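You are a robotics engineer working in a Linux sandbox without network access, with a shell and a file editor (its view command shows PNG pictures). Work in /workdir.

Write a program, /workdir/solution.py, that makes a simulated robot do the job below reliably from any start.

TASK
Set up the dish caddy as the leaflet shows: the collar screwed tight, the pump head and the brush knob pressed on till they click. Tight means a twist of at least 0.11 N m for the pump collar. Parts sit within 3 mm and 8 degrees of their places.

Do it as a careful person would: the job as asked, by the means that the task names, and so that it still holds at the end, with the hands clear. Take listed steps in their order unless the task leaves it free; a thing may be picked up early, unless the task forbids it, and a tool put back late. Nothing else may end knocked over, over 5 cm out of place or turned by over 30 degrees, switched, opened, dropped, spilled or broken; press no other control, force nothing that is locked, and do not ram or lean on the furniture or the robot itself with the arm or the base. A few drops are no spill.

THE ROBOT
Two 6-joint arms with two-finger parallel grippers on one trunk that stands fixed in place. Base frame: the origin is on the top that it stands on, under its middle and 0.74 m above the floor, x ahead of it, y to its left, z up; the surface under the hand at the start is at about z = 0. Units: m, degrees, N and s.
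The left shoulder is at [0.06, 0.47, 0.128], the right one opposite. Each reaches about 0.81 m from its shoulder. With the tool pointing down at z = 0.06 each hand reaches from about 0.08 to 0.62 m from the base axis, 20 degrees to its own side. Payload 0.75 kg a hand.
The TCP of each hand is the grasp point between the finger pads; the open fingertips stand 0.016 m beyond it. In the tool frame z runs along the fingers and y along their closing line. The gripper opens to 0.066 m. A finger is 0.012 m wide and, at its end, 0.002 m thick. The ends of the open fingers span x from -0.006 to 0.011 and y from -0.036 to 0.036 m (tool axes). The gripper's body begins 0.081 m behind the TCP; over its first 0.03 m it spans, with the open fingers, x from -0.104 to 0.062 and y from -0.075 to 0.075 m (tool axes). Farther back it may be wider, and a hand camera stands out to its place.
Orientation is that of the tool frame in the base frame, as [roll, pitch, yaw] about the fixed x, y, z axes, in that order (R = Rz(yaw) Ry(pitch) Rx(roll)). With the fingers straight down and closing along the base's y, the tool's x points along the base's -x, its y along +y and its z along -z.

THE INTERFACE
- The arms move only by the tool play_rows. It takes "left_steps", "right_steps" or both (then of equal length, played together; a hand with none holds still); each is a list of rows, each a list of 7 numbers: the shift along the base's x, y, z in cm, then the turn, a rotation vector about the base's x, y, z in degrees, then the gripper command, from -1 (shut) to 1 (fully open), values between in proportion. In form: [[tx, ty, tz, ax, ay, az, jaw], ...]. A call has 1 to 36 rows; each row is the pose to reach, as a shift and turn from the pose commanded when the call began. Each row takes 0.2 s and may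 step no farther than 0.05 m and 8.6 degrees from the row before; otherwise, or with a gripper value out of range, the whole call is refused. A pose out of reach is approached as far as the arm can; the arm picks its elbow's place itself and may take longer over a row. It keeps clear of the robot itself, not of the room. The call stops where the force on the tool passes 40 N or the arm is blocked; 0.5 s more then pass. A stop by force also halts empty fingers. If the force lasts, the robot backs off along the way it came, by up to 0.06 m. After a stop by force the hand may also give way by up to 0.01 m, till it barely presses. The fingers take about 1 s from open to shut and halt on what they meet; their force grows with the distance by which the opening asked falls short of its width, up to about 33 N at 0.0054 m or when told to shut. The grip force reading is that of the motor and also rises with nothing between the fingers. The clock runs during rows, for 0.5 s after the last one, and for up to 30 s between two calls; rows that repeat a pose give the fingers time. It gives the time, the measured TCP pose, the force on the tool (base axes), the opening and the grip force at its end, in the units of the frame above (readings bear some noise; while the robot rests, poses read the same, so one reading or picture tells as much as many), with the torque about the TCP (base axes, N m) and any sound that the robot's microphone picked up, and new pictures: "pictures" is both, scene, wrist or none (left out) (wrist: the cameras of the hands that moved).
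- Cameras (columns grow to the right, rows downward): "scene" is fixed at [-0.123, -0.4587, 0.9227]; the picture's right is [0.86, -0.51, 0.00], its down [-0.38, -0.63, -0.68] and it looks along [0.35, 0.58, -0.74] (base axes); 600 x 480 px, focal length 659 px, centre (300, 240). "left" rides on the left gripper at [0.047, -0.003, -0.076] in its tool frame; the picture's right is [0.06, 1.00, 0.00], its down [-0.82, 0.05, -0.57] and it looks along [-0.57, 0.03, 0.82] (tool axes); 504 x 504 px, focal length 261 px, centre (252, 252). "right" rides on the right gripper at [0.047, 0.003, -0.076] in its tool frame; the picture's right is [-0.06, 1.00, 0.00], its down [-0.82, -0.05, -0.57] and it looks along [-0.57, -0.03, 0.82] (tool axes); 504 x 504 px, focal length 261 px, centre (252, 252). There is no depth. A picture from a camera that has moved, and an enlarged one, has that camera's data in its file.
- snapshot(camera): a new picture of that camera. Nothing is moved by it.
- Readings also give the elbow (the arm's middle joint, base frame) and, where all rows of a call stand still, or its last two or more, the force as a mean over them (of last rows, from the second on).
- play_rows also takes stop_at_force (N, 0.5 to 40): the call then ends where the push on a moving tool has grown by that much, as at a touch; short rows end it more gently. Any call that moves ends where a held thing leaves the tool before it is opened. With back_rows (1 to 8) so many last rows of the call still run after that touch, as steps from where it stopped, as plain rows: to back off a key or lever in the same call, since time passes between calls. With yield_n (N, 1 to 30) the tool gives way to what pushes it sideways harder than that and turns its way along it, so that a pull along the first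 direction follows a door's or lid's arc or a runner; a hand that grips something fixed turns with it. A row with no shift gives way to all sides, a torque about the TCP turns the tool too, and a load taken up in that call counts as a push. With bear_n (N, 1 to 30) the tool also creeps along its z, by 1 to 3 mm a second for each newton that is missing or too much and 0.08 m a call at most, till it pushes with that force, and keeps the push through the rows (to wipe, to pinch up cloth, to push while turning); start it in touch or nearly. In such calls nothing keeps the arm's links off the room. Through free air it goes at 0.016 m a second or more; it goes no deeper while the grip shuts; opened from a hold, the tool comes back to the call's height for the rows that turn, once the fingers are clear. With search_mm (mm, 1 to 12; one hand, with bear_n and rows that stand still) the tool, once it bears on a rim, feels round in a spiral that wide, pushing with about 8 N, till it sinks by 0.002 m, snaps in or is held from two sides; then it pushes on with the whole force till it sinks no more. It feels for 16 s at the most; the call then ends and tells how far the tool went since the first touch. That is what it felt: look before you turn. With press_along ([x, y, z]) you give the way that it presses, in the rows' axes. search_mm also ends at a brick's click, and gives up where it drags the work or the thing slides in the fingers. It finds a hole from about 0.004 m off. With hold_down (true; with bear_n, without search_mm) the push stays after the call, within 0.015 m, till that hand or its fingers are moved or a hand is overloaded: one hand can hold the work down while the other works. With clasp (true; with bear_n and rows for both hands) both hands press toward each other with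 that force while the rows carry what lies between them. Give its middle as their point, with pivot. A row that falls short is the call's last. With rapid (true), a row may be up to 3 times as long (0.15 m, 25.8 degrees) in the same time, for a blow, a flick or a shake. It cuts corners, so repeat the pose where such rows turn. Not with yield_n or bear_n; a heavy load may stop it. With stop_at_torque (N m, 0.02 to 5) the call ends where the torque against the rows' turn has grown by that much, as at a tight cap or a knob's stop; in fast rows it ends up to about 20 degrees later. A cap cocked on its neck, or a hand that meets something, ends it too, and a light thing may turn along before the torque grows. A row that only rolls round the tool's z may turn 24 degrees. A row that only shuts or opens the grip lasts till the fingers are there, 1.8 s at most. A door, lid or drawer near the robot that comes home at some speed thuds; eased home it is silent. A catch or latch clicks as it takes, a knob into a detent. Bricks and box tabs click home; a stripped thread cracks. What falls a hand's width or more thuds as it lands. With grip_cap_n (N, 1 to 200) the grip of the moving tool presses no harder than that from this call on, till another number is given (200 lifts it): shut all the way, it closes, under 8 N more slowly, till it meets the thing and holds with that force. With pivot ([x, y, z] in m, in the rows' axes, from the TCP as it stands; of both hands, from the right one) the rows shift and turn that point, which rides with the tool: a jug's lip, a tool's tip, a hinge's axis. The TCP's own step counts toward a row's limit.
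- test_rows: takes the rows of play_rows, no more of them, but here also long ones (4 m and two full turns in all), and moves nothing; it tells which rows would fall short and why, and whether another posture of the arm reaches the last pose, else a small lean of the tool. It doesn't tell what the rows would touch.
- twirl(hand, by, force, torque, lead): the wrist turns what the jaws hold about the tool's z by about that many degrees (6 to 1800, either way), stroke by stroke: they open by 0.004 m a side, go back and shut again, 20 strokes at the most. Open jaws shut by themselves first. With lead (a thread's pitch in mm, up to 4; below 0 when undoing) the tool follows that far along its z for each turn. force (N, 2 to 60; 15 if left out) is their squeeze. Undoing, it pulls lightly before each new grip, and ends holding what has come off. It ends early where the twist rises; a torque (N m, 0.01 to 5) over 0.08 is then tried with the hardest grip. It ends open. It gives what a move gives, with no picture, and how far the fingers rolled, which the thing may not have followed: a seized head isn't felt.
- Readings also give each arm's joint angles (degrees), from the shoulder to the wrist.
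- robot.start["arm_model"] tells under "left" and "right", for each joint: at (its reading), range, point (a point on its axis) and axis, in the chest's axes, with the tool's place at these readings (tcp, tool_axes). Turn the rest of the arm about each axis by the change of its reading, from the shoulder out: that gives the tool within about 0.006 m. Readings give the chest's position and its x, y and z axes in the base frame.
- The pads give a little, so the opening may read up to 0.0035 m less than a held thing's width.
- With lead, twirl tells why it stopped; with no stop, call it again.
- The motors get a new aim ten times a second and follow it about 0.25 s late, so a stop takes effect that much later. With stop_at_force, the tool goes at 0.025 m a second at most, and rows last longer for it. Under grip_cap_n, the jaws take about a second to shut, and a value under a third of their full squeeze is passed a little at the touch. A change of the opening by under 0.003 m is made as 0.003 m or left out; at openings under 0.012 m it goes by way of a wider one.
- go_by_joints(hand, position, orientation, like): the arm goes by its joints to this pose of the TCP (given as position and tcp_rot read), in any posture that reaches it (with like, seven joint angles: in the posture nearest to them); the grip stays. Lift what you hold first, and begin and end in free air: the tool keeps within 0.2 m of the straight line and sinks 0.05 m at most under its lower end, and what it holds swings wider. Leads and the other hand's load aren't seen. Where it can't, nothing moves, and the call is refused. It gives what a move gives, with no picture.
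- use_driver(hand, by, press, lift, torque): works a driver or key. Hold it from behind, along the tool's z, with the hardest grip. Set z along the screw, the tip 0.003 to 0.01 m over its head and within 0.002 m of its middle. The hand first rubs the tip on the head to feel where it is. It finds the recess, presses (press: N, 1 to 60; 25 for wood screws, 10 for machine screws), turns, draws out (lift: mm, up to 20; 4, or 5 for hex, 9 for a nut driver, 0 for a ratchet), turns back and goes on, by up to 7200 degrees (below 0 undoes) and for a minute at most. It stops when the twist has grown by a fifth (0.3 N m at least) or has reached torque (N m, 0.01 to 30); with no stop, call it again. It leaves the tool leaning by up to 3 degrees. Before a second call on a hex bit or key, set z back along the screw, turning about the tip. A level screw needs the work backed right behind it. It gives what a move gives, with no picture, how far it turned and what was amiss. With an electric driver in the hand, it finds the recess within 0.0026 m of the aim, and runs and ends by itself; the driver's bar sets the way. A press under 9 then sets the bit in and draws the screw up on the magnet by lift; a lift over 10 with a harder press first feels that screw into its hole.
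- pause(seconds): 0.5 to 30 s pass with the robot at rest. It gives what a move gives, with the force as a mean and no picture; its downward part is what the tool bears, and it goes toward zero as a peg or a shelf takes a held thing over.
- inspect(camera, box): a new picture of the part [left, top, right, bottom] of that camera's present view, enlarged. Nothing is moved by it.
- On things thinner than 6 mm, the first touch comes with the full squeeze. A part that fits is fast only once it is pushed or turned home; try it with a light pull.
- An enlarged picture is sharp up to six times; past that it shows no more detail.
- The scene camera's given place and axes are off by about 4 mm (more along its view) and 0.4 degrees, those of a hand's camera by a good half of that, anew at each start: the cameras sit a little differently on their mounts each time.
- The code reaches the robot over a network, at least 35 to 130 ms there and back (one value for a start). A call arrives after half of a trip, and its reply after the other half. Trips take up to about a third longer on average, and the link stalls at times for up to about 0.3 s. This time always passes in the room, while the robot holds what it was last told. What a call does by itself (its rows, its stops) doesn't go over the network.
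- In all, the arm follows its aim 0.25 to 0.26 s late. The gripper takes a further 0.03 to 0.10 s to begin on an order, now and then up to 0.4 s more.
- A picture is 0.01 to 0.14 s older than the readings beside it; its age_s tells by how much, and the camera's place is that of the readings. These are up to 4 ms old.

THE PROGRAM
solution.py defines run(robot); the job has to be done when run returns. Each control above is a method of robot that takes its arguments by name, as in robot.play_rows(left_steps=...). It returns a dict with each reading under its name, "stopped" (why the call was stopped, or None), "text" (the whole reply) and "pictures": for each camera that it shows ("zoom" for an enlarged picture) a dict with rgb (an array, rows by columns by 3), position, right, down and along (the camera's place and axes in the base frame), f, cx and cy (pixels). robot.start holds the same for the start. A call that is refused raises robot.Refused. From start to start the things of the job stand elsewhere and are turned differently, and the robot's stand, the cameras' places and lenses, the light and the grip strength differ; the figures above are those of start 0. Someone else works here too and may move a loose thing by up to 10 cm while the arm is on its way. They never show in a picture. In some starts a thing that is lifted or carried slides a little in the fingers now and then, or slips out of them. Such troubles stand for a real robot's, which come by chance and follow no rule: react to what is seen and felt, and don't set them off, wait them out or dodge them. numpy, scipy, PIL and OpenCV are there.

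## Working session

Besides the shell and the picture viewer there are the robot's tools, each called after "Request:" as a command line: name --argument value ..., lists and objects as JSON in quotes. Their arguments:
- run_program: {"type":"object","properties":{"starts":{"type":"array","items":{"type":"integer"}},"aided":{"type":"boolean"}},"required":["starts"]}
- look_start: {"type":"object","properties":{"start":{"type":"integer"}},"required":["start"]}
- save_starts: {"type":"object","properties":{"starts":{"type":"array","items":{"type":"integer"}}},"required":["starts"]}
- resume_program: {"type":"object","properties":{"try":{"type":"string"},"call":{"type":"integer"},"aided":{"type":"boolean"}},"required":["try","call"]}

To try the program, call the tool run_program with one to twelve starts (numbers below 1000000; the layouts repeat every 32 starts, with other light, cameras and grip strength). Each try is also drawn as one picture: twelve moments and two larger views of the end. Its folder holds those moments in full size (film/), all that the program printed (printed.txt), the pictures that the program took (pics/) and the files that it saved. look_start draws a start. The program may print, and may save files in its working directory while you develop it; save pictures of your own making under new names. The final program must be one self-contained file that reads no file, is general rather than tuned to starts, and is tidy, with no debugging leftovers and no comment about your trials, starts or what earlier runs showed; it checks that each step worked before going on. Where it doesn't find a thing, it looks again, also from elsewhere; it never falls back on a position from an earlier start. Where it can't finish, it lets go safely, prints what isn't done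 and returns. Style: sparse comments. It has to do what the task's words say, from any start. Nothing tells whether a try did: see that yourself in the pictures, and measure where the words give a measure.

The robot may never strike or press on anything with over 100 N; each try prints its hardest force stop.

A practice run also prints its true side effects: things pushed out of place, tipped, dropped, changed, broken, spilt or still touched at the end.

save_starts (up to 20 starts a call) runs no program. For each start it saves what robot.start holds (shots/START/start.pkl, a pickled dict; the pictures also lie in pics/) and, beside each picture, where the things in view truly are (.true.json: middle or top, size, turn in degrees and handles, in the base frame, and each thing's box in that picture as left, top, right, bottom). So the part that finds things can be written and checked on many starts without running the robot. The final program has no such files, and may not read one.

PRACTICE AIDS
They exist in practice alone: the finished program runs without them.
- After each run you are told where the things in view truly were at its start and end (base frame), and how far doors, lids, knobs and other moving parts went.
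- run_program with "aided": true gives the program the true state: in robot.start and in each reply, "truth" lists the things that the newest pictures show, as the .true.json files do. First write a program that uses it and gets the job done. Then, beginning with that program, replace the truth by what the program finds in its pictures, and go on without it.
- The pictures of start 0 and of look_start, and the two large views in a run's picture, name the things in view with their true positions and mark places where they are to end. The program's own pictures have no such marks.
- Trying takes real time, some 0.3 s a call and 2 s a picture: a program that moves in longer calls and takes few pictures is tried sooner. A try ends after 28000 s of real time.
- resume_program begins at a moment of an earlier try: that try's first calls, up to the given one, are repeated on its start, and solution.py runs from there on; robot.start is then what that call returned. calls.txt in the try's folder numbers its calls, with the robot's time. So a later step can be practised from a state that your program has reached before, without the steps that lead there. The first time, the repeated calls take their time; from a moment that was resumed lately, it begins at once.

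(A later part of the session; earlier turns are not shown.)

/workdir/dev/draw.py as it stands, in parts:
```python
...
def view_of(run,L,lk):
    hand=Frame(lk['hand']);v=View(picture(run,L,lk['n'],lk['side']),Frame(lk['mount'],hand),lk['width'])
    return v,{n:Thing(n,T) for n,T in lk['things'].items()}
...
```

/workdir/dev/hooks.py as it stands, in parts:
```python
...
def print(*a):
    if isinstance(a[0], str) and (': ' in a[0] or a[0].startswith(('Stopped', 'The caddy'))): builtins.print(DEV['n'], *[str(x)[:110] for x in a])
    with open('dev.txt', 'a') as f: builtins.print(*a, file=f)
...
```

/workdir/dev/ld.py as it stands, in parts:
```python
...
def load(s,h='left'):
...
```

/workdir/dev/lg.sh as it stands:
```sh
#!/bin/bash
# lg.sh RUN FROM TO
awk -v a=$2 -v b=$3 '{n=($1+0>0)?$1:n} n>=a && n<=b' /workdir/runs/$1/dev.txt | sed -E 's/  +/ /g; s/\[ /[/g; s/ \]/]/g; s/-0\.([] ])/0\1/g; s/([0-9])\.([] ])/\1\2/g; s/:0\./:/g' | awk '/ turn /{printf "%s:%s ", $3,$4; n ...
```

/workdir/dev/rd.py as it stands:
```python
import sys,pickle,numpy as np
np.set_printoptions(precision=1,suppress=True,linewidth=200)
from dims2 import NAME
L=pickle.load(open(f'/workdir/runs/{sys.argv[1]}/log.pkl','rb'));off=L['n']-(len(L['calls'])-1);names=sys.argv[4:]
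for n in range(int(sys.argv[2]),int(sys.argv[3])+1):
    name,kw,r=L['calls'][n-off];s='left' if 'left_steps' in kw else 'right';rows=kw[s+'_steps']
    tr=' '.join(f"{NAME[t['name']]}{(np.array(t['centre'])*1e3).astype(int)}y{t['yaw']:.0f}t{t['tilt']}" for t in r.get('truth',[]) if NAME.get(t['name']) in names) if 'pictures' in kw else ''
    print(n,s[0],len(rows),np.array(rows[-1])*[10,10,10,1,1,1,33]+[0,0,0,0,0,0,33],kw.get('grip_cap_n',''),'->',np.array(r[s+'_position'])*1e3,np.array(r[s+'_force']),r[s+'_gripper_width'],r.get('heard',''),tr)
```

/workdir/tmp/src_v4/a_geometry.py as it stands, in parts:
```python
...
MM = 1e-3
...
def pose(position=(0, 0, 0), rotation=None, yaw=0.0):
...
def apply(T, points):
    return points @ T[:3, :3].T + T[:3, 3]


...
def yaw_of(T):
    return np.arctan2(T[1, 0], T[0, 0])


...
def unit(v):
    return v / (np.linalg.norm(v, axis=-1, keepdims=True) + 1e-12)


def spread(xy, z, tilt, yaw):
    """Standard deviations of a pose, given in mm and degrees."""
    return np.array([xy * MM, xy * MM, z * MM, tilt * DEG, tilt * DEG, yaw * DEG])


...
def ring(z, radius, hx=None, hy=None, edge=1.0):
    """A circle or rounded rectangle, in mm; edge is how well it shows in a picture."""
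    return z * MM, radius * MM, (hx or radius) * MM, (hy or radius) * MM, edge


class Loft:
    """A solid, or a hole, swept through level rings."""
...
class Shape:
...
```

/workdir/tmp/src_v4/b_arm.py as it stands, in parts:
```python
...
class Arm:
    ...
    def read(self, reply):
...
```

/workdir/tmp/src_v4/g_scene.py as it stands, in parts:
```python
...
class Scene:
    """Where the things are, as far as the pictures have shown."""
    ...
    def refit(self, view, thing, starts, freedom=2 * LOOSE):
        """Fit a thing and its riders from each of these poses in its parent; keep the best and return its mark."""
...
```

View /workdir/tmp/m.png

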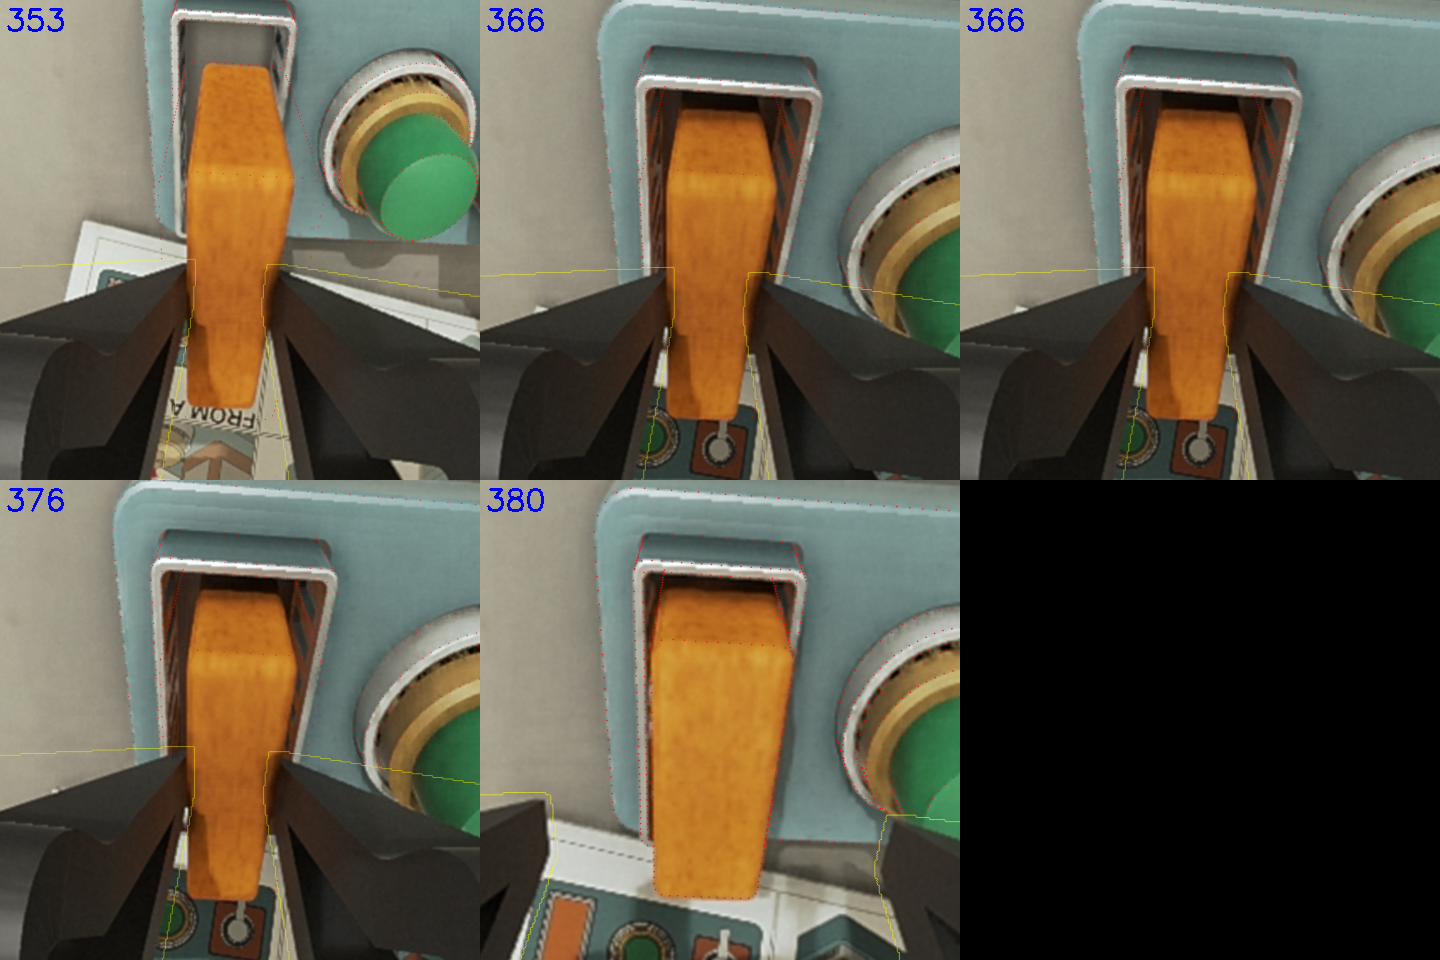

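```bash
cd /workdir/dev; cat > spo.py <<'E'
import sys,re;sys.path.insert(0,'/workdir/dev')
from draw import *
from h_job import *
data={'sits':[],'held':[],'table':[]}
for d in sorted(glob.glob('/workdir/runs/01[89]*')+glob.glob('/workdir/runs/023*')):
    run=d.split('/')[-1];L=pickle.load(open(d+'/log.pkl','rb'));txt=open(d+'/dev.txt').read().split('\n')
    s=[int(l.split()[0]) for l in txt if 'sits? sponge' in l];o=[int(l.split()[0]) for l in txt if 'offer 47' in l]
    for lk in L['looks']:
        k='sits' if lk['n'] in s else 'held' if lk['n'] in o and lk['held']=='sponge' else None
        if k and all(n in lk['truth'] for n in('sponge','basket','caddy')) and lk['truth']['sponge']['tilt']<3: data[k].append((lk,*view_of(run,L,lk)))
print(lk['truth']['sponge']['size'] if 'sponge' in lk['truth'] else '',[len(v) for v in data.values()])
def shape(w,hl,top,r=3.2,inset=0):
    return Shape(Loft(ring(1.5,r,w/2,hl,.5),ring(top,r,w/2,hl)))
for hl,top in((32.7,70.1),(32.2,71.1),(32.7,71.1),(33,72),(32.2,70.1),(33,69)):
    o=f'{hl} {top} '
    for k in('sits','held'):
        E=[]
        for lk,v,th in data[k]:
            t=th['sponge'];t.shape=shape(27.6 if k=='sits' else lk['width']/MM-.4,hl,top);sc=Scene.__new__(Scene);sc.things=th;tr=lk['truth']
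            ref=(th['basket'].T[:2,3]+th['caddy'].T[:2,3]-np.array(tr['basket']['centre'][:2])-tr['caddy']['centre'][:2])/2
            T=pose((*(ref+tr['sponge']['centre'][:2]),tr['sponge']['centre'][2]-.036+th['caddy'].T[2,3]),yaw=yaw_of(lk['things']['sponge']))
            m=sc.refit(v,t,[T],spread(1.2,.05,.05,2) if k=='sits' else spread(1,.3,.3,1))
            e=apply(t.T,np.array([0,0,.036]))-apply(T,np.array([0,0,.036]));E.append([unit(lk['hand'][:2,0])@e[:2]/MM,e[2]/MM,m*100])
        E=np.array(E);o+=f'{k} {E.mean(0)} sd {E.std(0)[:2]} '
    print(o)
# head
H=[]
for d in sorted(glob.glob('/workdir/runs/019*')+glob.glob('/workdir/runs/023*')):
    run=d.split('/')[-1];L=pickle.load(open(d+'/log.pkl','rb'))
    lks=[lk for lk in L['looks'] if lk['marks'].get('head',0)>.5 and np.linalg.norm(lk['hand'][:3,3]-lk['things']['head'][:3,3])<.06]
    H+=[(lk,*view_of(run,L,lk)) for lk in lks[::2]]
print(len(H))
def score(p):
    sh=Shape(Loft(ring(0,p[0],edge=.5),ring(p[1],p[0]-.1)),Loft(ring(p[2],1,p[3],p[4],.3),ring(p[5],1,p[3],p[4]),at=(0,-21.6)),step=1.5);M=[]
    for lk,v,th in H:
        t=th['head'];t.shape=sh;sc=Scene.__new__(Scene);sc.things={'head':t};M.append(sc.refit(v,t,[lk['things']['head']],spread(.7,.1,.2,2)))
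    return np.mean(M)
p=np.array([10.5,17.5,12,3.5,13.5,16.3]);b=score(p);print(b)
for st in(.5,.25):
    for i in (3,5,4,2,1,0):
        for sg in(1,-1):
            while True:
                q=p.copy();q[i]+=sg*st;s=score(q)
                if s<=b+.001: break
                p,b=q,s
    print(p,b)
E
time python3 spo.py
```

```text
[0.028, 0.066, 0.072] [26, 32, 0]
32.7 70.1 sits [ 0.5   0.01 76.27] sd [0.44 0.  ] held [ 1.08  0.54 74.43] sd [0.47 0.21] 
32.2 71.1 sits [ 1.   0.  70.8] sd [0.38 0.01] held [ 1.49  0.24 71.82] sd [0.58 0.21] 
32.7 71.1 sits [ 0.74 -0.01 72.83] sd [0.44 0.  ] held [ 1.17  0.05 76.93] sd [0.48 0.28] 
33 72 sits [ 0.58 -0.01 61.22] sd [0.52 0.01] held [ 0.99 -0.52 73.33] sd [0.49 0.25] 
32.2 70.1 sits [ 0.83  0.   70.74] sd [0.36 0.  ] held [ 1.49  0.44 71.21] sd [0.54 0.16] 
33 69 sits [ 0.03  0.01 72.16] sd [0.45 0.01] held [ 0.79  0.81 68.54] sd [0.44 0.18] 
49
0.6288893623492399
[10.5 17.5 13.   4.  13.5 15.8] 0.6532118333286642
[10.5  17.5  13.25  4.   13.5  15.8 ] 0.6555099970052449
real	0m11.310s
user	0m10.916s
sys	0m0.252s
```

```bash
cd /workdir; sh dev/lg.sh 023_start124 309 389 125 | grep -v "^3[5-8].* look " | cut -c1-110; cd dev; python3 rd.py 023_start124 336 342 brush; python3 draw.py 023_start124 333 335
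```

```text
309 look caddy:78 knob:69 head:51 cup:79 brush:84 bottle:52 collar:72 [0 0 0 0.1 0 0] held err [-0.4 0.5 0] ti
309 offer 13.0 [-0.3 -0.3 0.4]
310 down 8.0 [0.7 -1.2 1.9] [2 -1.8 5.2]
311 down 5.0 [0.8 -0.7 3.3] [1.2 -1.7 6]
312 down 2.0 [0.6 -0.8 3] [2.2 -0.9 4.9]
313 down -1.0 [0.4 -0.7 2.5] [1.2 -1.8 5.9]
314 look caddy:73 knob:71 head:36 cup:78 brush:73 bottle:52 collar:65 [0 0 0.1 0.1 0 0] held err [0 1.3 0.8] t
314 slide 71 81 [0 0 0 0 0 0]
314 rests at 1.5 1.2
315 press 4.0 [1.1 -1.6 0.8] [-7.9 9.6 2.1]
316 press 6.0 [1.2 -2.2 0.3] [-1.8 0.5 13.4]
317 press 8.0 [1.2 -2.2 0.2] [1.9 -6.2 17.6]
318 press 10.0 [0.9 -1.8 0] [1.1 -3.6 16.9]
320 opened 65.5 aside 1.1
322 look caddy:80 knob:59 head:60 basket:87 cup:75 pump:76 brush:42 bottle:69 collar:78 [0.2 0.1 0.2 0.1 -0.2 
322 sits? knob 75 81 2 [0.3 -0.3 0.4 0.9 -0.5 -0.1]
324 look caddy:88 knob:82 head:60 basket:82 cup:80 pump:72 brush:78 bottle:69 collar:74 [0 -0.1 0.2 0.1 -0.2 0
328 press 4.0 [0.7 -1.2 2.2] [0.7 -3.5 19.1]
329 press 6.0 [0.3 -1.2 2] [1.4 -3.9 19.3]
330 SOUND heard snap
330 press 8.0 [0.1 -1.1 1.2] [1.5 -3.3 24.2]
333 look caddy:89 knob:83 head:73 basket:86 cup:82 pump:70 brush:77 bottle:72 collar:79 [0.1 0 0.1 0 0 0] 
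333 sits? knob 85 81 2 [0.2 0.1 0.1 0.1 -0.2 0]
333 off centre brush 2.6
brush: it is off centre
333 plan brush [2.3 15 300 -18]
336 look caddy:88 knob:64 basket:1.00 cup:86 holder:82 brush:64 bottle:67 collar:54 [0 -0.1 0.2 -0.1 -0.1 0] 
342 gripped 38.0 17.5
brush: the grip missed it
344 plan brush [2.1 135 90 12]
347 look caddy:82 knob:28 head:55 basket:89 cup:62 pump:68 brush:41 bottle:77 collar:74 [-0.1 -0.1 0.1 0.1 0 0
352 gripped 33.3 17.3
brush: the grip missed it
354 plan brush [2.1 165 90 12]
363 gripped 33.3 16.7
brush: the grip missed it
365 plan brush [2.6 330 255 -18]
373 gripped 32.8 18.1
brush: the grip missed it
375 plan brush [3.1 195 30 18]
385 gripped 33.3 17.6
brush: the grip missed it
Stopped: the brush could not be fitted
Not done: brush, basket, sponge
cpu 51 calls 389 time 705.4
336 l 1 [ 0.  0.  0.  0.  0.  0. 66.]  -> [269.2 159.3 113.7] [ 0.5 -3.   5.5] 0.066  brush[283 168  46]y-162t0
337 l 4 [  6.9   5.8 -10.5   0.7   1.1  -0.   66. ]  -> [274.9 164.2 103.9] [ 0.7 -2.4  4.7] 0.066  
338 l 6 [  7.6   5.6 -28.8  -0.1  -0.2   0.1  66. ]  -> [281.5 170.2  74.9] [ 0.2 -4.1  5.4] 0.066  
339 l 3 [ 0.1 -2.2 11.  -1.6 -0.9 -0.2 66. ]  -> [282.1 169.9  74. ] [  6.5 -12.5  -1.4] 0.066  
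340 l 2 [ 0.1 -0.9 -3.2  0.5  0.5  0.  66. ]  -> [281.6 170.9  74.4] [-2.4  5.6 -3.2] 0.066  
341 l 2 [0. 0. 0. 0. 0. 0. 0.] 20 -> [282.2 170.4  75.5] [-0.9  0.8 -1.4] 0.0382  
342 l 2 [0. 0. 0. 0. 0. 0. 0.]  -> [281.8 170.1  75.5] [-1.   0.3 -0.6] 0.038  
```

View /workdir/tmp/m.png

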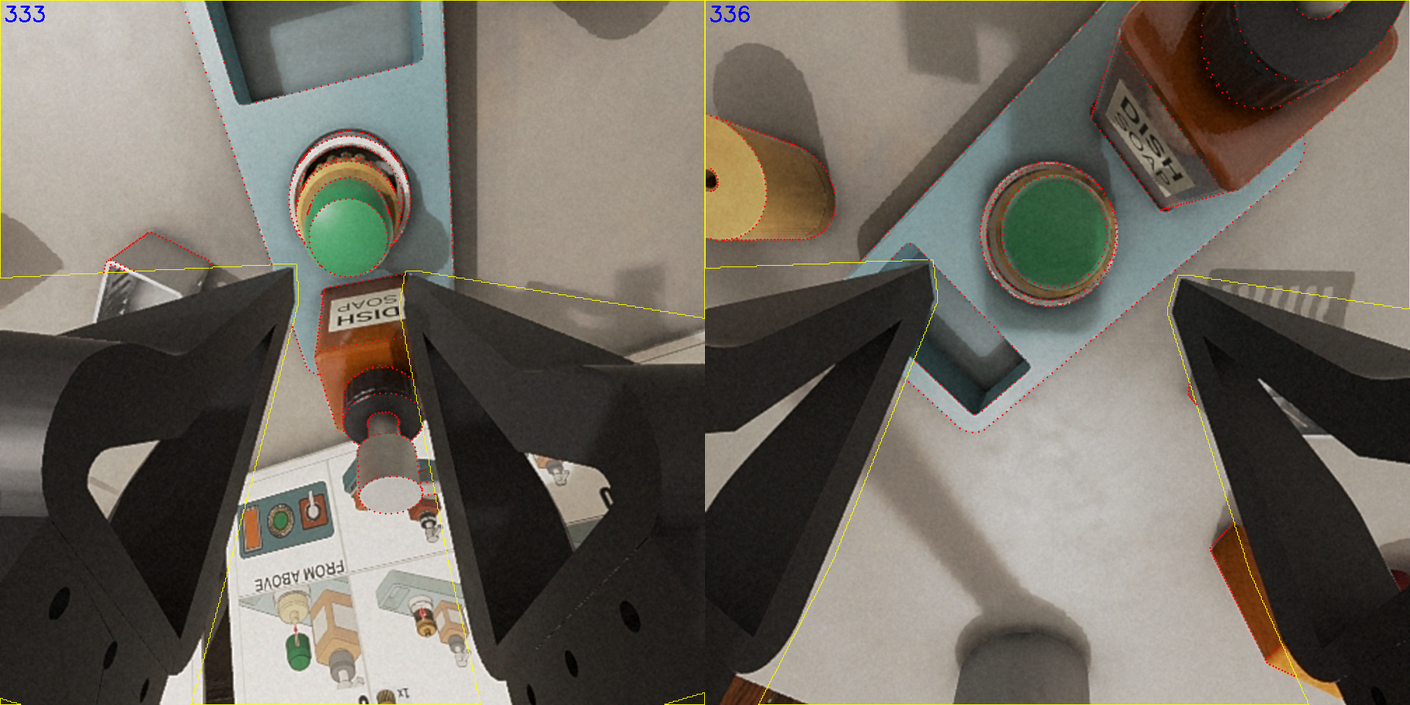

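```bash
cd /workdir; wc -l src/*.py; cat build.py; ls runs | tail -20
```

```text
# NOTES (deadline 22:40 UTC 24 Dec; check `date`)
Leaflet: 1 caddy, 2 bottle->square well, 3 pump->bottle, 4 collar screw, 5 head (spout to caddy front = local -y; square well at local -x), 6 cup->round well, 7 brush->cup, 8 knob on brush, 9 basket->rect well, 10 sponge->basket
shots/0..31 saved (save_starts counted as SHOWN: no new layout left -> must say so in closing words; use fresh start numbers). dev/mont.py OUT cols scale files.. = montage. no matplotlib.
  229 src/a_geometry.py
  209 src/b_arm.py
  204 src/c_vision.py
   96 src/d_parts.py
   92 src/e_detect.py
  144 src/f_plan.py
  277 src/g_scene.py
  565 src/h_job.py
 1816 total
import sys,glob,re
dev='final' not in sys.argv
out=''
for f in sorted(glob.glob('/workdir/src/*.py')):
    for l in open(f):
        if l.rstrip().endswith('#dev'):
            if dev and not re.match(r'from \w+ import \*',l): out+=l
        else: out+=l
if dev:
    out+='\n\n'+open('/workdir/dev/hooks.py').read()
    for f in sys.argv[1:]:
        if ':' in f:
            import pickle,base64
            run,n=f.split(':');L=pickle.load(open(f'/workdir/runs/{run}/log.pkl','rb'))
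            out+='\nRESUME = %r\n'%base64.b64encode(pickle.dumps((L['calls'][0][2],L['states'][int(n)],int(n))))
        else: out+='\n\n'+open(f).read()
    out+='''

_run = run
def run(robot):
    try: _run(robot)
    except Exception:
        builtins.print('CRASH'); print(traceback.format_exc()[-700:]); pickle.dump(DEV, open('log.pkl', 'wb'))
'''
open('/workdir/solution.py','w').write(re.sub(r'\n{4,}','\n\n\n',out))
019_start115
019_start116
020_start110
021_start0
022_start1
022_start103
022_start2
022_start9
023_start103
023_start117
023_start118
023_start119
023_start120
023_start121
023_start122
023_start123
023_start124
023_start125
023_start126
023_start130
```

```bash
cd /workdir; cat src/a_geometry.py src/b_arm.py
```

```text
"""Sets up the dish caddy.

Every part is an outline model fitted to the hand camera's pictures. The caddy
serves as the gauge for the hand's true pose, and the joints are steered with
their friction allowed for.
"""
import contextlib
import itertools

import cv2
import numpy as np
from scipy import ndimage
from scipy.spatial.transform import Rotation

MM = 1e-3
DEG = np.pi / 180


# ---------------------------------------------------------------- geometry

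def pose(position=(0, 0, 0), rotation=None, yaw=0.0):
    T = np.eye(4)
    T[:3, 3] = position
    if rotation is None:
        T[:2, :2] = [[np.cos(yaw), -np.sin(yaw)], [np.sin(yaw), np.cos(yaw)]]
    else:
        T[:3, :3] = rotation
    return T


def turn(rotvec):
    return cv2.Rodrigues(np.array(rotvec, float))[0]


def rotvec_of(R):
    return Rotation.from_matrix(R).as_rotvec()


def inv(T):
    return pose(-T[:3, :3].T @ T[:3, 3], T[:3, :3].T)


def apply(T, points):
    return points @ T[:3, :3].T + T[:3, 3]


def twist(v):
    return pose(v[:3], turn(v[3:]))


def untwist(T):
    return np.r_[T[:3, 3], rotvec_of(T[:3, :3])]


def shifted(T, by):
    return pose(T[:3, 3] + by, T[:3, :3])


def up(poses, height):
    return pose((0, 0, height)) @ poses


def back(poses, distance):
    return poses @ pose((0, 0, -distance))


def yaw_of(T):
    return np.arctan2(T[1, 0], T[0, 0])


def tilt_of(T):
    return np.arccos(np.clip(T[2, 2], -1, 1))


def wrap(angle, period=2 * np.pi):
    return (angle + period / 2) % period - period / 2


def unit(v):
    return v / (np.linalg.norm(v, axis=-1, keepdims=True) + 1e-12)


def spread(xy, z, tilt, yaw):
    """Standard deviations of a pose, given in mm and degrees."""
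    return np.array([xy * MM, xy * MM, z * MM, tilt * DEG, tilt * DEG, yaw * DEG])


class Frame:
    """A pose in a parent frame; a fit may correct it, along and about the axes of its pivot."""

    def __init__(self, T, parent=None):
        self.T, self.parent, self.unknown, self.pivot = T, parent, self, np.eye(4)

    def chain(self):
        return [self] + (self.parent.chain() if self.parent else [])

    def world(self):
        return self.parent.world() @ self.T if self.parent else self.T

    def attach(self, parent):
        self.T = inv(parent.world()) @ self.world() if parent else self.world()
        self.parent, self.pivot = parent, np.eye(4)

    def sensitivity(self):
        R, p = self.pivot[:3, :3], self.pivot[:3, 3]
        return np.block([[R, np.cross(p, R.T).T], [0 * R, R]])

    def deviation(self, mean):
        return untwist(inv(mean @ self.pivot) @ self.T @ self.pivot)

    def correct(self, step):
        self.T = self.T @ self.pivot @ twist(step) @ inv(self.pivot)


class Posture:
    """Where an arm's calibration puts its tool at these joint readings."""

    def __init__(self, arm, q):
        self.unknown, self.q, self.error, self.T = arm, q, None, None

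    def chain(self):
        return [self]

    def world(self):
        if self.error is not self.unknown.error:
            self.error, self.T = self.unknown.error, self.unknown.tool(self.q)
        return self.T

    def sensitivity(self):
        return self.unknown.sensitivity(self.q)


def ring(z, radius, hx=None, hy=None, edge=1.0):
    """A circle or rounded rectangle, in mm; edge is how well it shows in a picture."""
    return z * MM, radius * MM, (hx or radius) * MM, (hy or radius) * MM, edge


class Loft:
    """A solid, or a hole, swept through level rings."""

    CORNERS = ((1, 1), (-1, 1), (-1, -1), (1, -1))

    def __init__(self, *rings, at=(0, 0), hole=False, sides=1.0):
        self.rings, self.at, self.hole, self.sides = np.array(rings), np.array(at) * MM, hole, sides
        self.round = np.allclose(self.rings[:, 1], self.rings[:, 2])

    def distance(self, points):
        z, heights = points[..., 2], self.rings[:, 0]
        r, hx, hy = (np.interp(z, heights, self.rings[:, k]) for k in (1, 2, 3))
        x = np.abs(points[..., 0] - self.at[0]) - hx + r
        y = np.abs(points[..., 1] - self.at[1]) - hy + r
        side = np.hypot(np.maximum(x, 0), np.maximum(y, 0)) + np.minimum(np.maximum(x, y), 0) - r
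        end = np.maximum(heights[0] - z, z - heights[-1])
        return np.hypot(np.maximum(side, 0), np.maximum(end, 0)) + np.minimum(np.maximum(side, end), 0)

    def rim(self, index, step):
        z, r, hx, hy, edge = self.rings[index]
        angles, centres = [], []
        arc = max(int(np.pi / 2 * r / step), 7 if self.round else 1)
        for k, corner in enumerate(self.CORNERS):
            a = np.array([hx - r, hy - r]) * corner
            b = np.array([hx - r, hy - r]) * self.CORNERS[(k + 1) % 4]
            n = int(np.linalg.norm(b - a) / step)
            angles += [(k + (i + 0.5) / arc) * np.pi / 2 for i in range(arc)] + [(k + 1) * np.pi / 2] * n
            centres += [a] * arc + [a + (b - a) * (i + 0.5) / n for i in range(n)]
        c, s, one = np.cos(angles), np.sin(angles), np.ones(len(angles))
        return np.c_[self.at + centres + r * np.c_[c, s], z * one, -s, c, 0 * one, edge * one]

    def limbs(self, eye, step):
        """The outline of the side as seen from eye."""
        found = []
        for low, high in zip(self.rings, self.rings[1:]):
            n = int((high[0] - low[0]) / step)
            if n == 0 or self.hole or not self.sides:
                continue
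            slope = (low[1] - high[1]) / (high[0] - low[0])
            for corner in [(0, 0)] if self.round else self.CORNERS:
                a, b = (self.at + (r[2:4] - r[1]) * corner for r in (low, high))
                to_eye = eye[:2] - a
                cos = (low[1] - slope * (eye[2] - low[0])) / (np.hypot(*to_eye) + 1e-9)
                for sign in (1, -1) if abs(cos) < 1 else ():
                    angle = np.arctan2(to_eye[1], to_eye[0]) + sign * np.arccos(cos)
                    out = np.array([np.cos(angle), np.sin(angle)])
                    if np.all(out * corner >= 0):
                        found.append(segment(np.r_[a + low[1] * out, low[0]],
                                             np.r_[b + high[1] * out, high[0]], n, self.sides))
        return found


def segment(a, b, n, weight=1.0):
    """Edge samples, each a row of point, direction and weight."""
    t = (np.arange(n)[:, None] + 0.5) / n
    return np.c_[a + (b - a) * t, np.tile(np.r_[unit(b - a), weight], (n, 1))]


class Shape:
    RAY = np.r_[np.arange(1, 40, 1.3), np.arange(40, 130, 3)] * MM

    def __init__(self, *lofts, step=2.0):
        self.lofts, self.step = lofts, step * MM
        self.solids = [loft for loft in lofts if not loft.hole]
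        self.rims = np.vstack([loft.rim(i, self.step) for loft in lofts
                               for i in np.flatnonzero(loft.rings[:, 4])])
        self.skin = np.vstack([loft.rim(i, 3 * self.step)[:, :3] for loft in self.solids
                               for i in range(len(loft.rings))])
        self.height = self.skin[:, 2].max()
        self.radius = np.hypot(*self.skin[:, :2].T).max()

    def distance(self, points):
        return np.min([loft.distance(points) for loft in self.solids], axis=0)

    def hides(self, points, eye):
        """Which of the points this shape covers as seen from eye."""
        middle = np.array([0, 0, self.height / 2])
        size = np.hypot(self.radius, self.height / 2)
        ray = unit(eye - points)
        along = np.sum((middle - points) * ray, axis=1)
        near = np.linalg.norm(points + ray * np.maximum(along, 0)[:, None] - middle, axis=1) < size
        begin = np.maximum(along[near] - size, 0)
        probe = points[near, None] + ray[near, None] * (begin[:, None] + self.RAY)[..., None]
        inside = np.zeros(probe.shape[:2], bool)
        for loft in self.lofts:
            d = loft.distance(probe)
            inside = inside & (d > 0.15 * MM) if loft.hole else inside | (d < -0.15 * MM)
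        near[near] = inside.any(axis=1)
        return near

    def edges(self, eye):
        return np.vstack([self.rims] + [limb for loft in self.lofts for limb in loft.limbs(eye, self.step)])
from a_geometry import *  #dev


# --------------------------------------------------------------------- arm

OPEN = 0.066
DOWN = pose(rotation=np.diag([-1.0, 1, -1]))


class Trouble(Exception):
    """A step went wrong in a way that a fresh attempt may mend."""


class Arm:
    """An arm's kinematics, their calibration, and moves that allow for joint friction."""

    AXES = np.eye(3)[[2, 1, 1, 2, 1, 2]]
    LINKS = np.array([[0, 0, 0], [0.06, 0, 0.3], [0, 0, 0.3], [0, 0, 0], [0, 0, 0], [0, 0, 0.2]])
    LOW = np.array([-170, -95, 22, -80, 12, -168]) * DEG
    HIGH = np.array([170, 67, 170, 80, 122, 168]) * DEG
    FRICTION = np.array([0.16, 1.0, 0.42, 0.12, 0.19, 0.17]) * DEG
    BREAKAWAY = np.array([0.06, 0.1, 0.13, 0.1, 0.08, 0.08]) * DEG
    ERROR_SPREAD = np.r_[np.full(6, 2 * DEG), spread(3, 3, 0.2, 0.2), spread(0.5, 0.7, 0.3, 0.3)]

    def __init__(self, robot, side):
        self.robot, self.side = robot, side
        self.shoulder = np.add(robot.start["arm_model"][side]["point"][1], robot.start["chest position"])
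        self.error = np.zeros(18)
        self.sag = np.zeros(6)
        self.opening = OPEN
        self.held = self.mount = self.hold = None
        self.clicked = self.parked = False
        self.hand = Frame(np.eye(4))
        self.read(robot.start)
        self.aim = self.q

    def links(self, q):
        frames = [pose(self.shoulder)]
        for axis, link, angle in zip(self.AXES, self.LINKS, q):
            R = turn(axis * angle)
            frames.append(frames[-1] @ pose(R @ link, R))
        return frames

    def nominal_joints(self, T, beyond=np.nan):
        """Joint angles for one pose or an array of poses; beyond the arm's length, the elbow gets that angle."""
        upper, bend = np.hypot(*self.LINKS[1, ::2]), np.arctan2(*self.LINKS[1, ::2])
        fore = self.LINKS[2, 2]
        x, y, z = np.moveaxis(T[..., :3, 3] - self.LINKS[5, 2] * T[..., :3, 2] - self.shoulder, -1, 0)
        cos = (x * x + y * y + z * z - upper ** 2 - fore ** 2) / (2 * upper * fore)
        elbow = np.where(np.abs(cos) < 1, np.arccos(np.clip(cos, -1, 1)), beyond)
        waist = np.arctan2(y, x)
        lift = np.arctan2(np.hypot(x, y), z) - np.arctan2(fore * np.sin(elbow), upper + fore * cos)
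        angles = np.nan_to_num(np.stack([waist, lift + elbow], axis=-1))
        M = np.swapaxes(Rotation.from_euler("ZY", angles).as_matrix(), -1, -2) @ T[..., :3, :3]
        return np.stack([waist, lift - bend, elbow + bend, np.arctan2(M[..., 1, 2], M[..., 0, 2]),
                         np.arccos(np.clip(M[..., 2, 2], -1, 1)),
                         np.arctan2(M[..., 2, 1], -M[..., 2, 0])], axis=-1)

    def tool(self, q):
        return twist(self.error[6:12]) @ self.links(q + self.error[:6])[-1] @ twist(self.error[12:])

    def joints(self, T):
        T = inv(twist(self.error[6:12])) @ T @ inv(twist(self.error[12:]))
        return self.nominal_joints(T) - self.error[:6]

    def allows(self, q):
        return np.all((q > self.LOW) & (q < self.HIGH), axis=-1)

    def sensitivity(self, q):
        """How each calibration error moves the tool, in the tool's frame."""
        frames = self.links(q + self.error[:6])
        back = inv(frames[-1])
        hinges = [(back @ frame, axis) for frame, axis in zip(frames, self.AXES)]
        hinges += [(back, axis) for axis in np.eye(3)]
        turns = np.array([np.r_[np.cross(T[:3, 3], T[:3, :3] @ a), T[:3, :3] @ a] for T, a in hinges]).T
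        return np.c_[turns[:, :6], np.r_[back[:3, :3], np.zeros((3, 3))], turns[:, 6:], np.eye(6)]

    def deviation(self, mean):
        return self.error - mean

    def correct(self, step):
        self.error = self.error + step

    def read(self, reply):
        self.reply = reply
        rotation = Rotation.from_euler("xyz", reply[self.side + "_tcp_rot"], degrees=True).as_matrix()
        self.q = self.nominal_joints(pose(reply[self.side + "_position"], rotation), beyond=0.0)
        self.width = reply[self.side + "_gripper_width"]
        self.push, self.twist = reply[self.side + "_force"][2], reply[self.side + "_torque"][2]
        self.clicked |= any(sound in str(reply.get("heard")) for sound in ("snap", "click"))
        self.hand = Frame(self.hand.T, Posture(self, self.q))
        if self.held:
            self.held.parent = self.hand

    def call(self, control, aim, **arguments):
        self.parked = False
        try:
            self.read(control(**arguments))
        except self.robot.Refused as refusal:
            raise Trouble(str(refusal)) from None
        self.aim = self.q if self.reply["stopped"] else aim
        if self.reply["stopped"]:
            raise Trouble(self.reply["stopped"])
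        if any("out of reach" in key for key in self.reply):
            self.aim = self.q + self.sag
            raise Trouble("the arm falls short")

    def fold(self):
        """Leave a stretched posture by the joints, where rows might bend the elbow the wrong way."""
        like, q = list(self.reply[self.side + "_joint angles"]), self.q.copy()
        like[1:6:2] = -8, 84, 104
        q[[1, 2, 4]] = np.array(like[1:6:2]) * DEG
        T = self.links(q)[-1]
        self.call(self.robot.go_by_joints, q, hand=self.side, position=T[:3, 3].tolist(), like=like,
                  orientation=Rotation.from_matrix(T[:3, :3]).as_euler("xyz", degrees=True).tolist())

    def play(self, aims, **options):
        """Send these joint aims as rows."""
        for first in range(0, len(aims), 36):
            start, rows = self.links(self.aim)[-1], []
            for aim in aims[first:first + 36]:
                T = self.links(aim)[-1]
                rows.append([*(T[:3, 3] - start[:3, 3]) * 100, *rotvec_of(T[:3, :3] @ start[:3, :3].T) / DEG,
                             2 * self.opening / OPEN - 1])
            self.call(self.robot.play_rows, aim, **{self.side + "_steps": np.round(rows, 4).tolist()}, **options)

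    def follow(self, path, **options):
        """Lead each joint along the path by as much as its friction holds it back."""
        behind, aims = self.q, []
        for q in path:
            behind = np.clip(behind, q - self.BREAKAWAY, q + self.BREAKAWAY)
            aims.append(q + self.sag + self.FRICTION * (q - behind) / self.BREAKAWAY)
        self.play(self.spaced(aims + aims[-1:]), **options)

    def spaced(self, aims):
        rows, last = [], self.aim
        for aim in aims:
            n = int(self.length(last, aim) / 0.04) + 1
            rows += [last + (aim - last) * (k + 1) / n for k in range(n)]
            last = aim
        return rows

    def length(self, a, b):
        step = untwist(inv(self.links(a)[-1]) @ self.links(b)[-1])
        return max(np.linalg.norm(step[:3]), 0.3 * np.linalg.norm(step[3:]), 0.3 * np.abs(a - b).max())

    def travel(self, *stations, pace=0.025):
        """Go through free air along straight lines in joint space."""
        corners = np.array([self.q, *stations])
        ends = np.cumsum([0] + [self.length(a, b) + 1e-9 for a, b in zip(corners, corners[1:])])
        along = eased(int(ends[-1] / pace + np.sqrt(ends[-1] / pace) * 2) + 1) * ends[-1]
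        self.free_move([np.array([np.interp(s, ends, joint) for joint in corners.T]) for s in along])

    def free_move(self, path):
        far = self.length(self.q, path[-1]) > 0.06
        self.follow(path)
        self.sag = np.clip(self.sag + (path[-1] - self.q) * (0.7 if far else 0.3), -3 * DEG, 3 * DEG)

    def line(self, target, pace, partly=False):
        """Joints along the straight way to a pose; partly, as far as the arm reaches."""
        start = self.hand.world()
        shift, rotation = target[:3, 3] - start[:3, 3], rotvec_of(target[:3, :3] @ start[:3, :3].T)
        size = max(np.linalg.norm(shift), 0.3 * np.linalg.norm(rotation))
        poses = [pose(start[:3, 3] + shift * t, turn(rotation * t) @ start[:3, :3])
                 for t in eased(int(1.5 * size / pace) + 2)]
        path = self.joints(np.array(poses) @ inv(self.hand.T))
        slack = np.maximum(np.maximum(self.LOW - self.q, self.q - self.HIGH), 0) + 2 * DEG
        fine = np.all((path > self.LOW - slack) & (path < self.HIGH + slack), axis=1)
        if not (partly or fine.all()):
            raise Trouble("out of reach")
        return list(path[np.minimum.accumulate(fine)]) or [self.q]

    def miss(self, target, point=(0, 0, 0)):
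        """How far a point of the tool is from where the target pose would have it."""
        point = np.array(point, float)
        return apply(self.hand.world(), point) - apply(target, point)

    def move(self, target, pace=0.015, within=None, point=(0, 0, 0)):
        """Go straight to a pose, and correct until the point is within that distance."""
        for _ in range(4):
            self.free_move(self.line(target, pace))
            if within is None or np.linalg.norm(self.miss(target, point) * (1, 1, 0.4)) < within:
                break

    def retreat(self, target):
        self.free_move(self.line(target, 0.015, partly=True))

    def touch_down(self):
        """Sink until something bears what the hand holds."""
        here = self.hand.world()
        for height in np.arange(here[2, 3], 0, -0.004):
            self.follow(self.line(up(here, height - here[2, 3]), 0.006, partly=True))
            if self.hand.world()[2, 3] > height + 0.005:
                break

    def grip(self, opening, **options):
        self.opening = min(opening, OPEN)
        self.play([self.aim] * 2, **options)

    def relax(self):
        """Take the lead off the joints, so that they stay put while the fingers move."""
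        self.follow([self.q])

    def has_lost_hold(self):
        return self.held is not None and self.width < self.hold


def eased(n):
    return (1 - np.cos(np.arange(1, n + 1) / n * np.pi)) / 2
```

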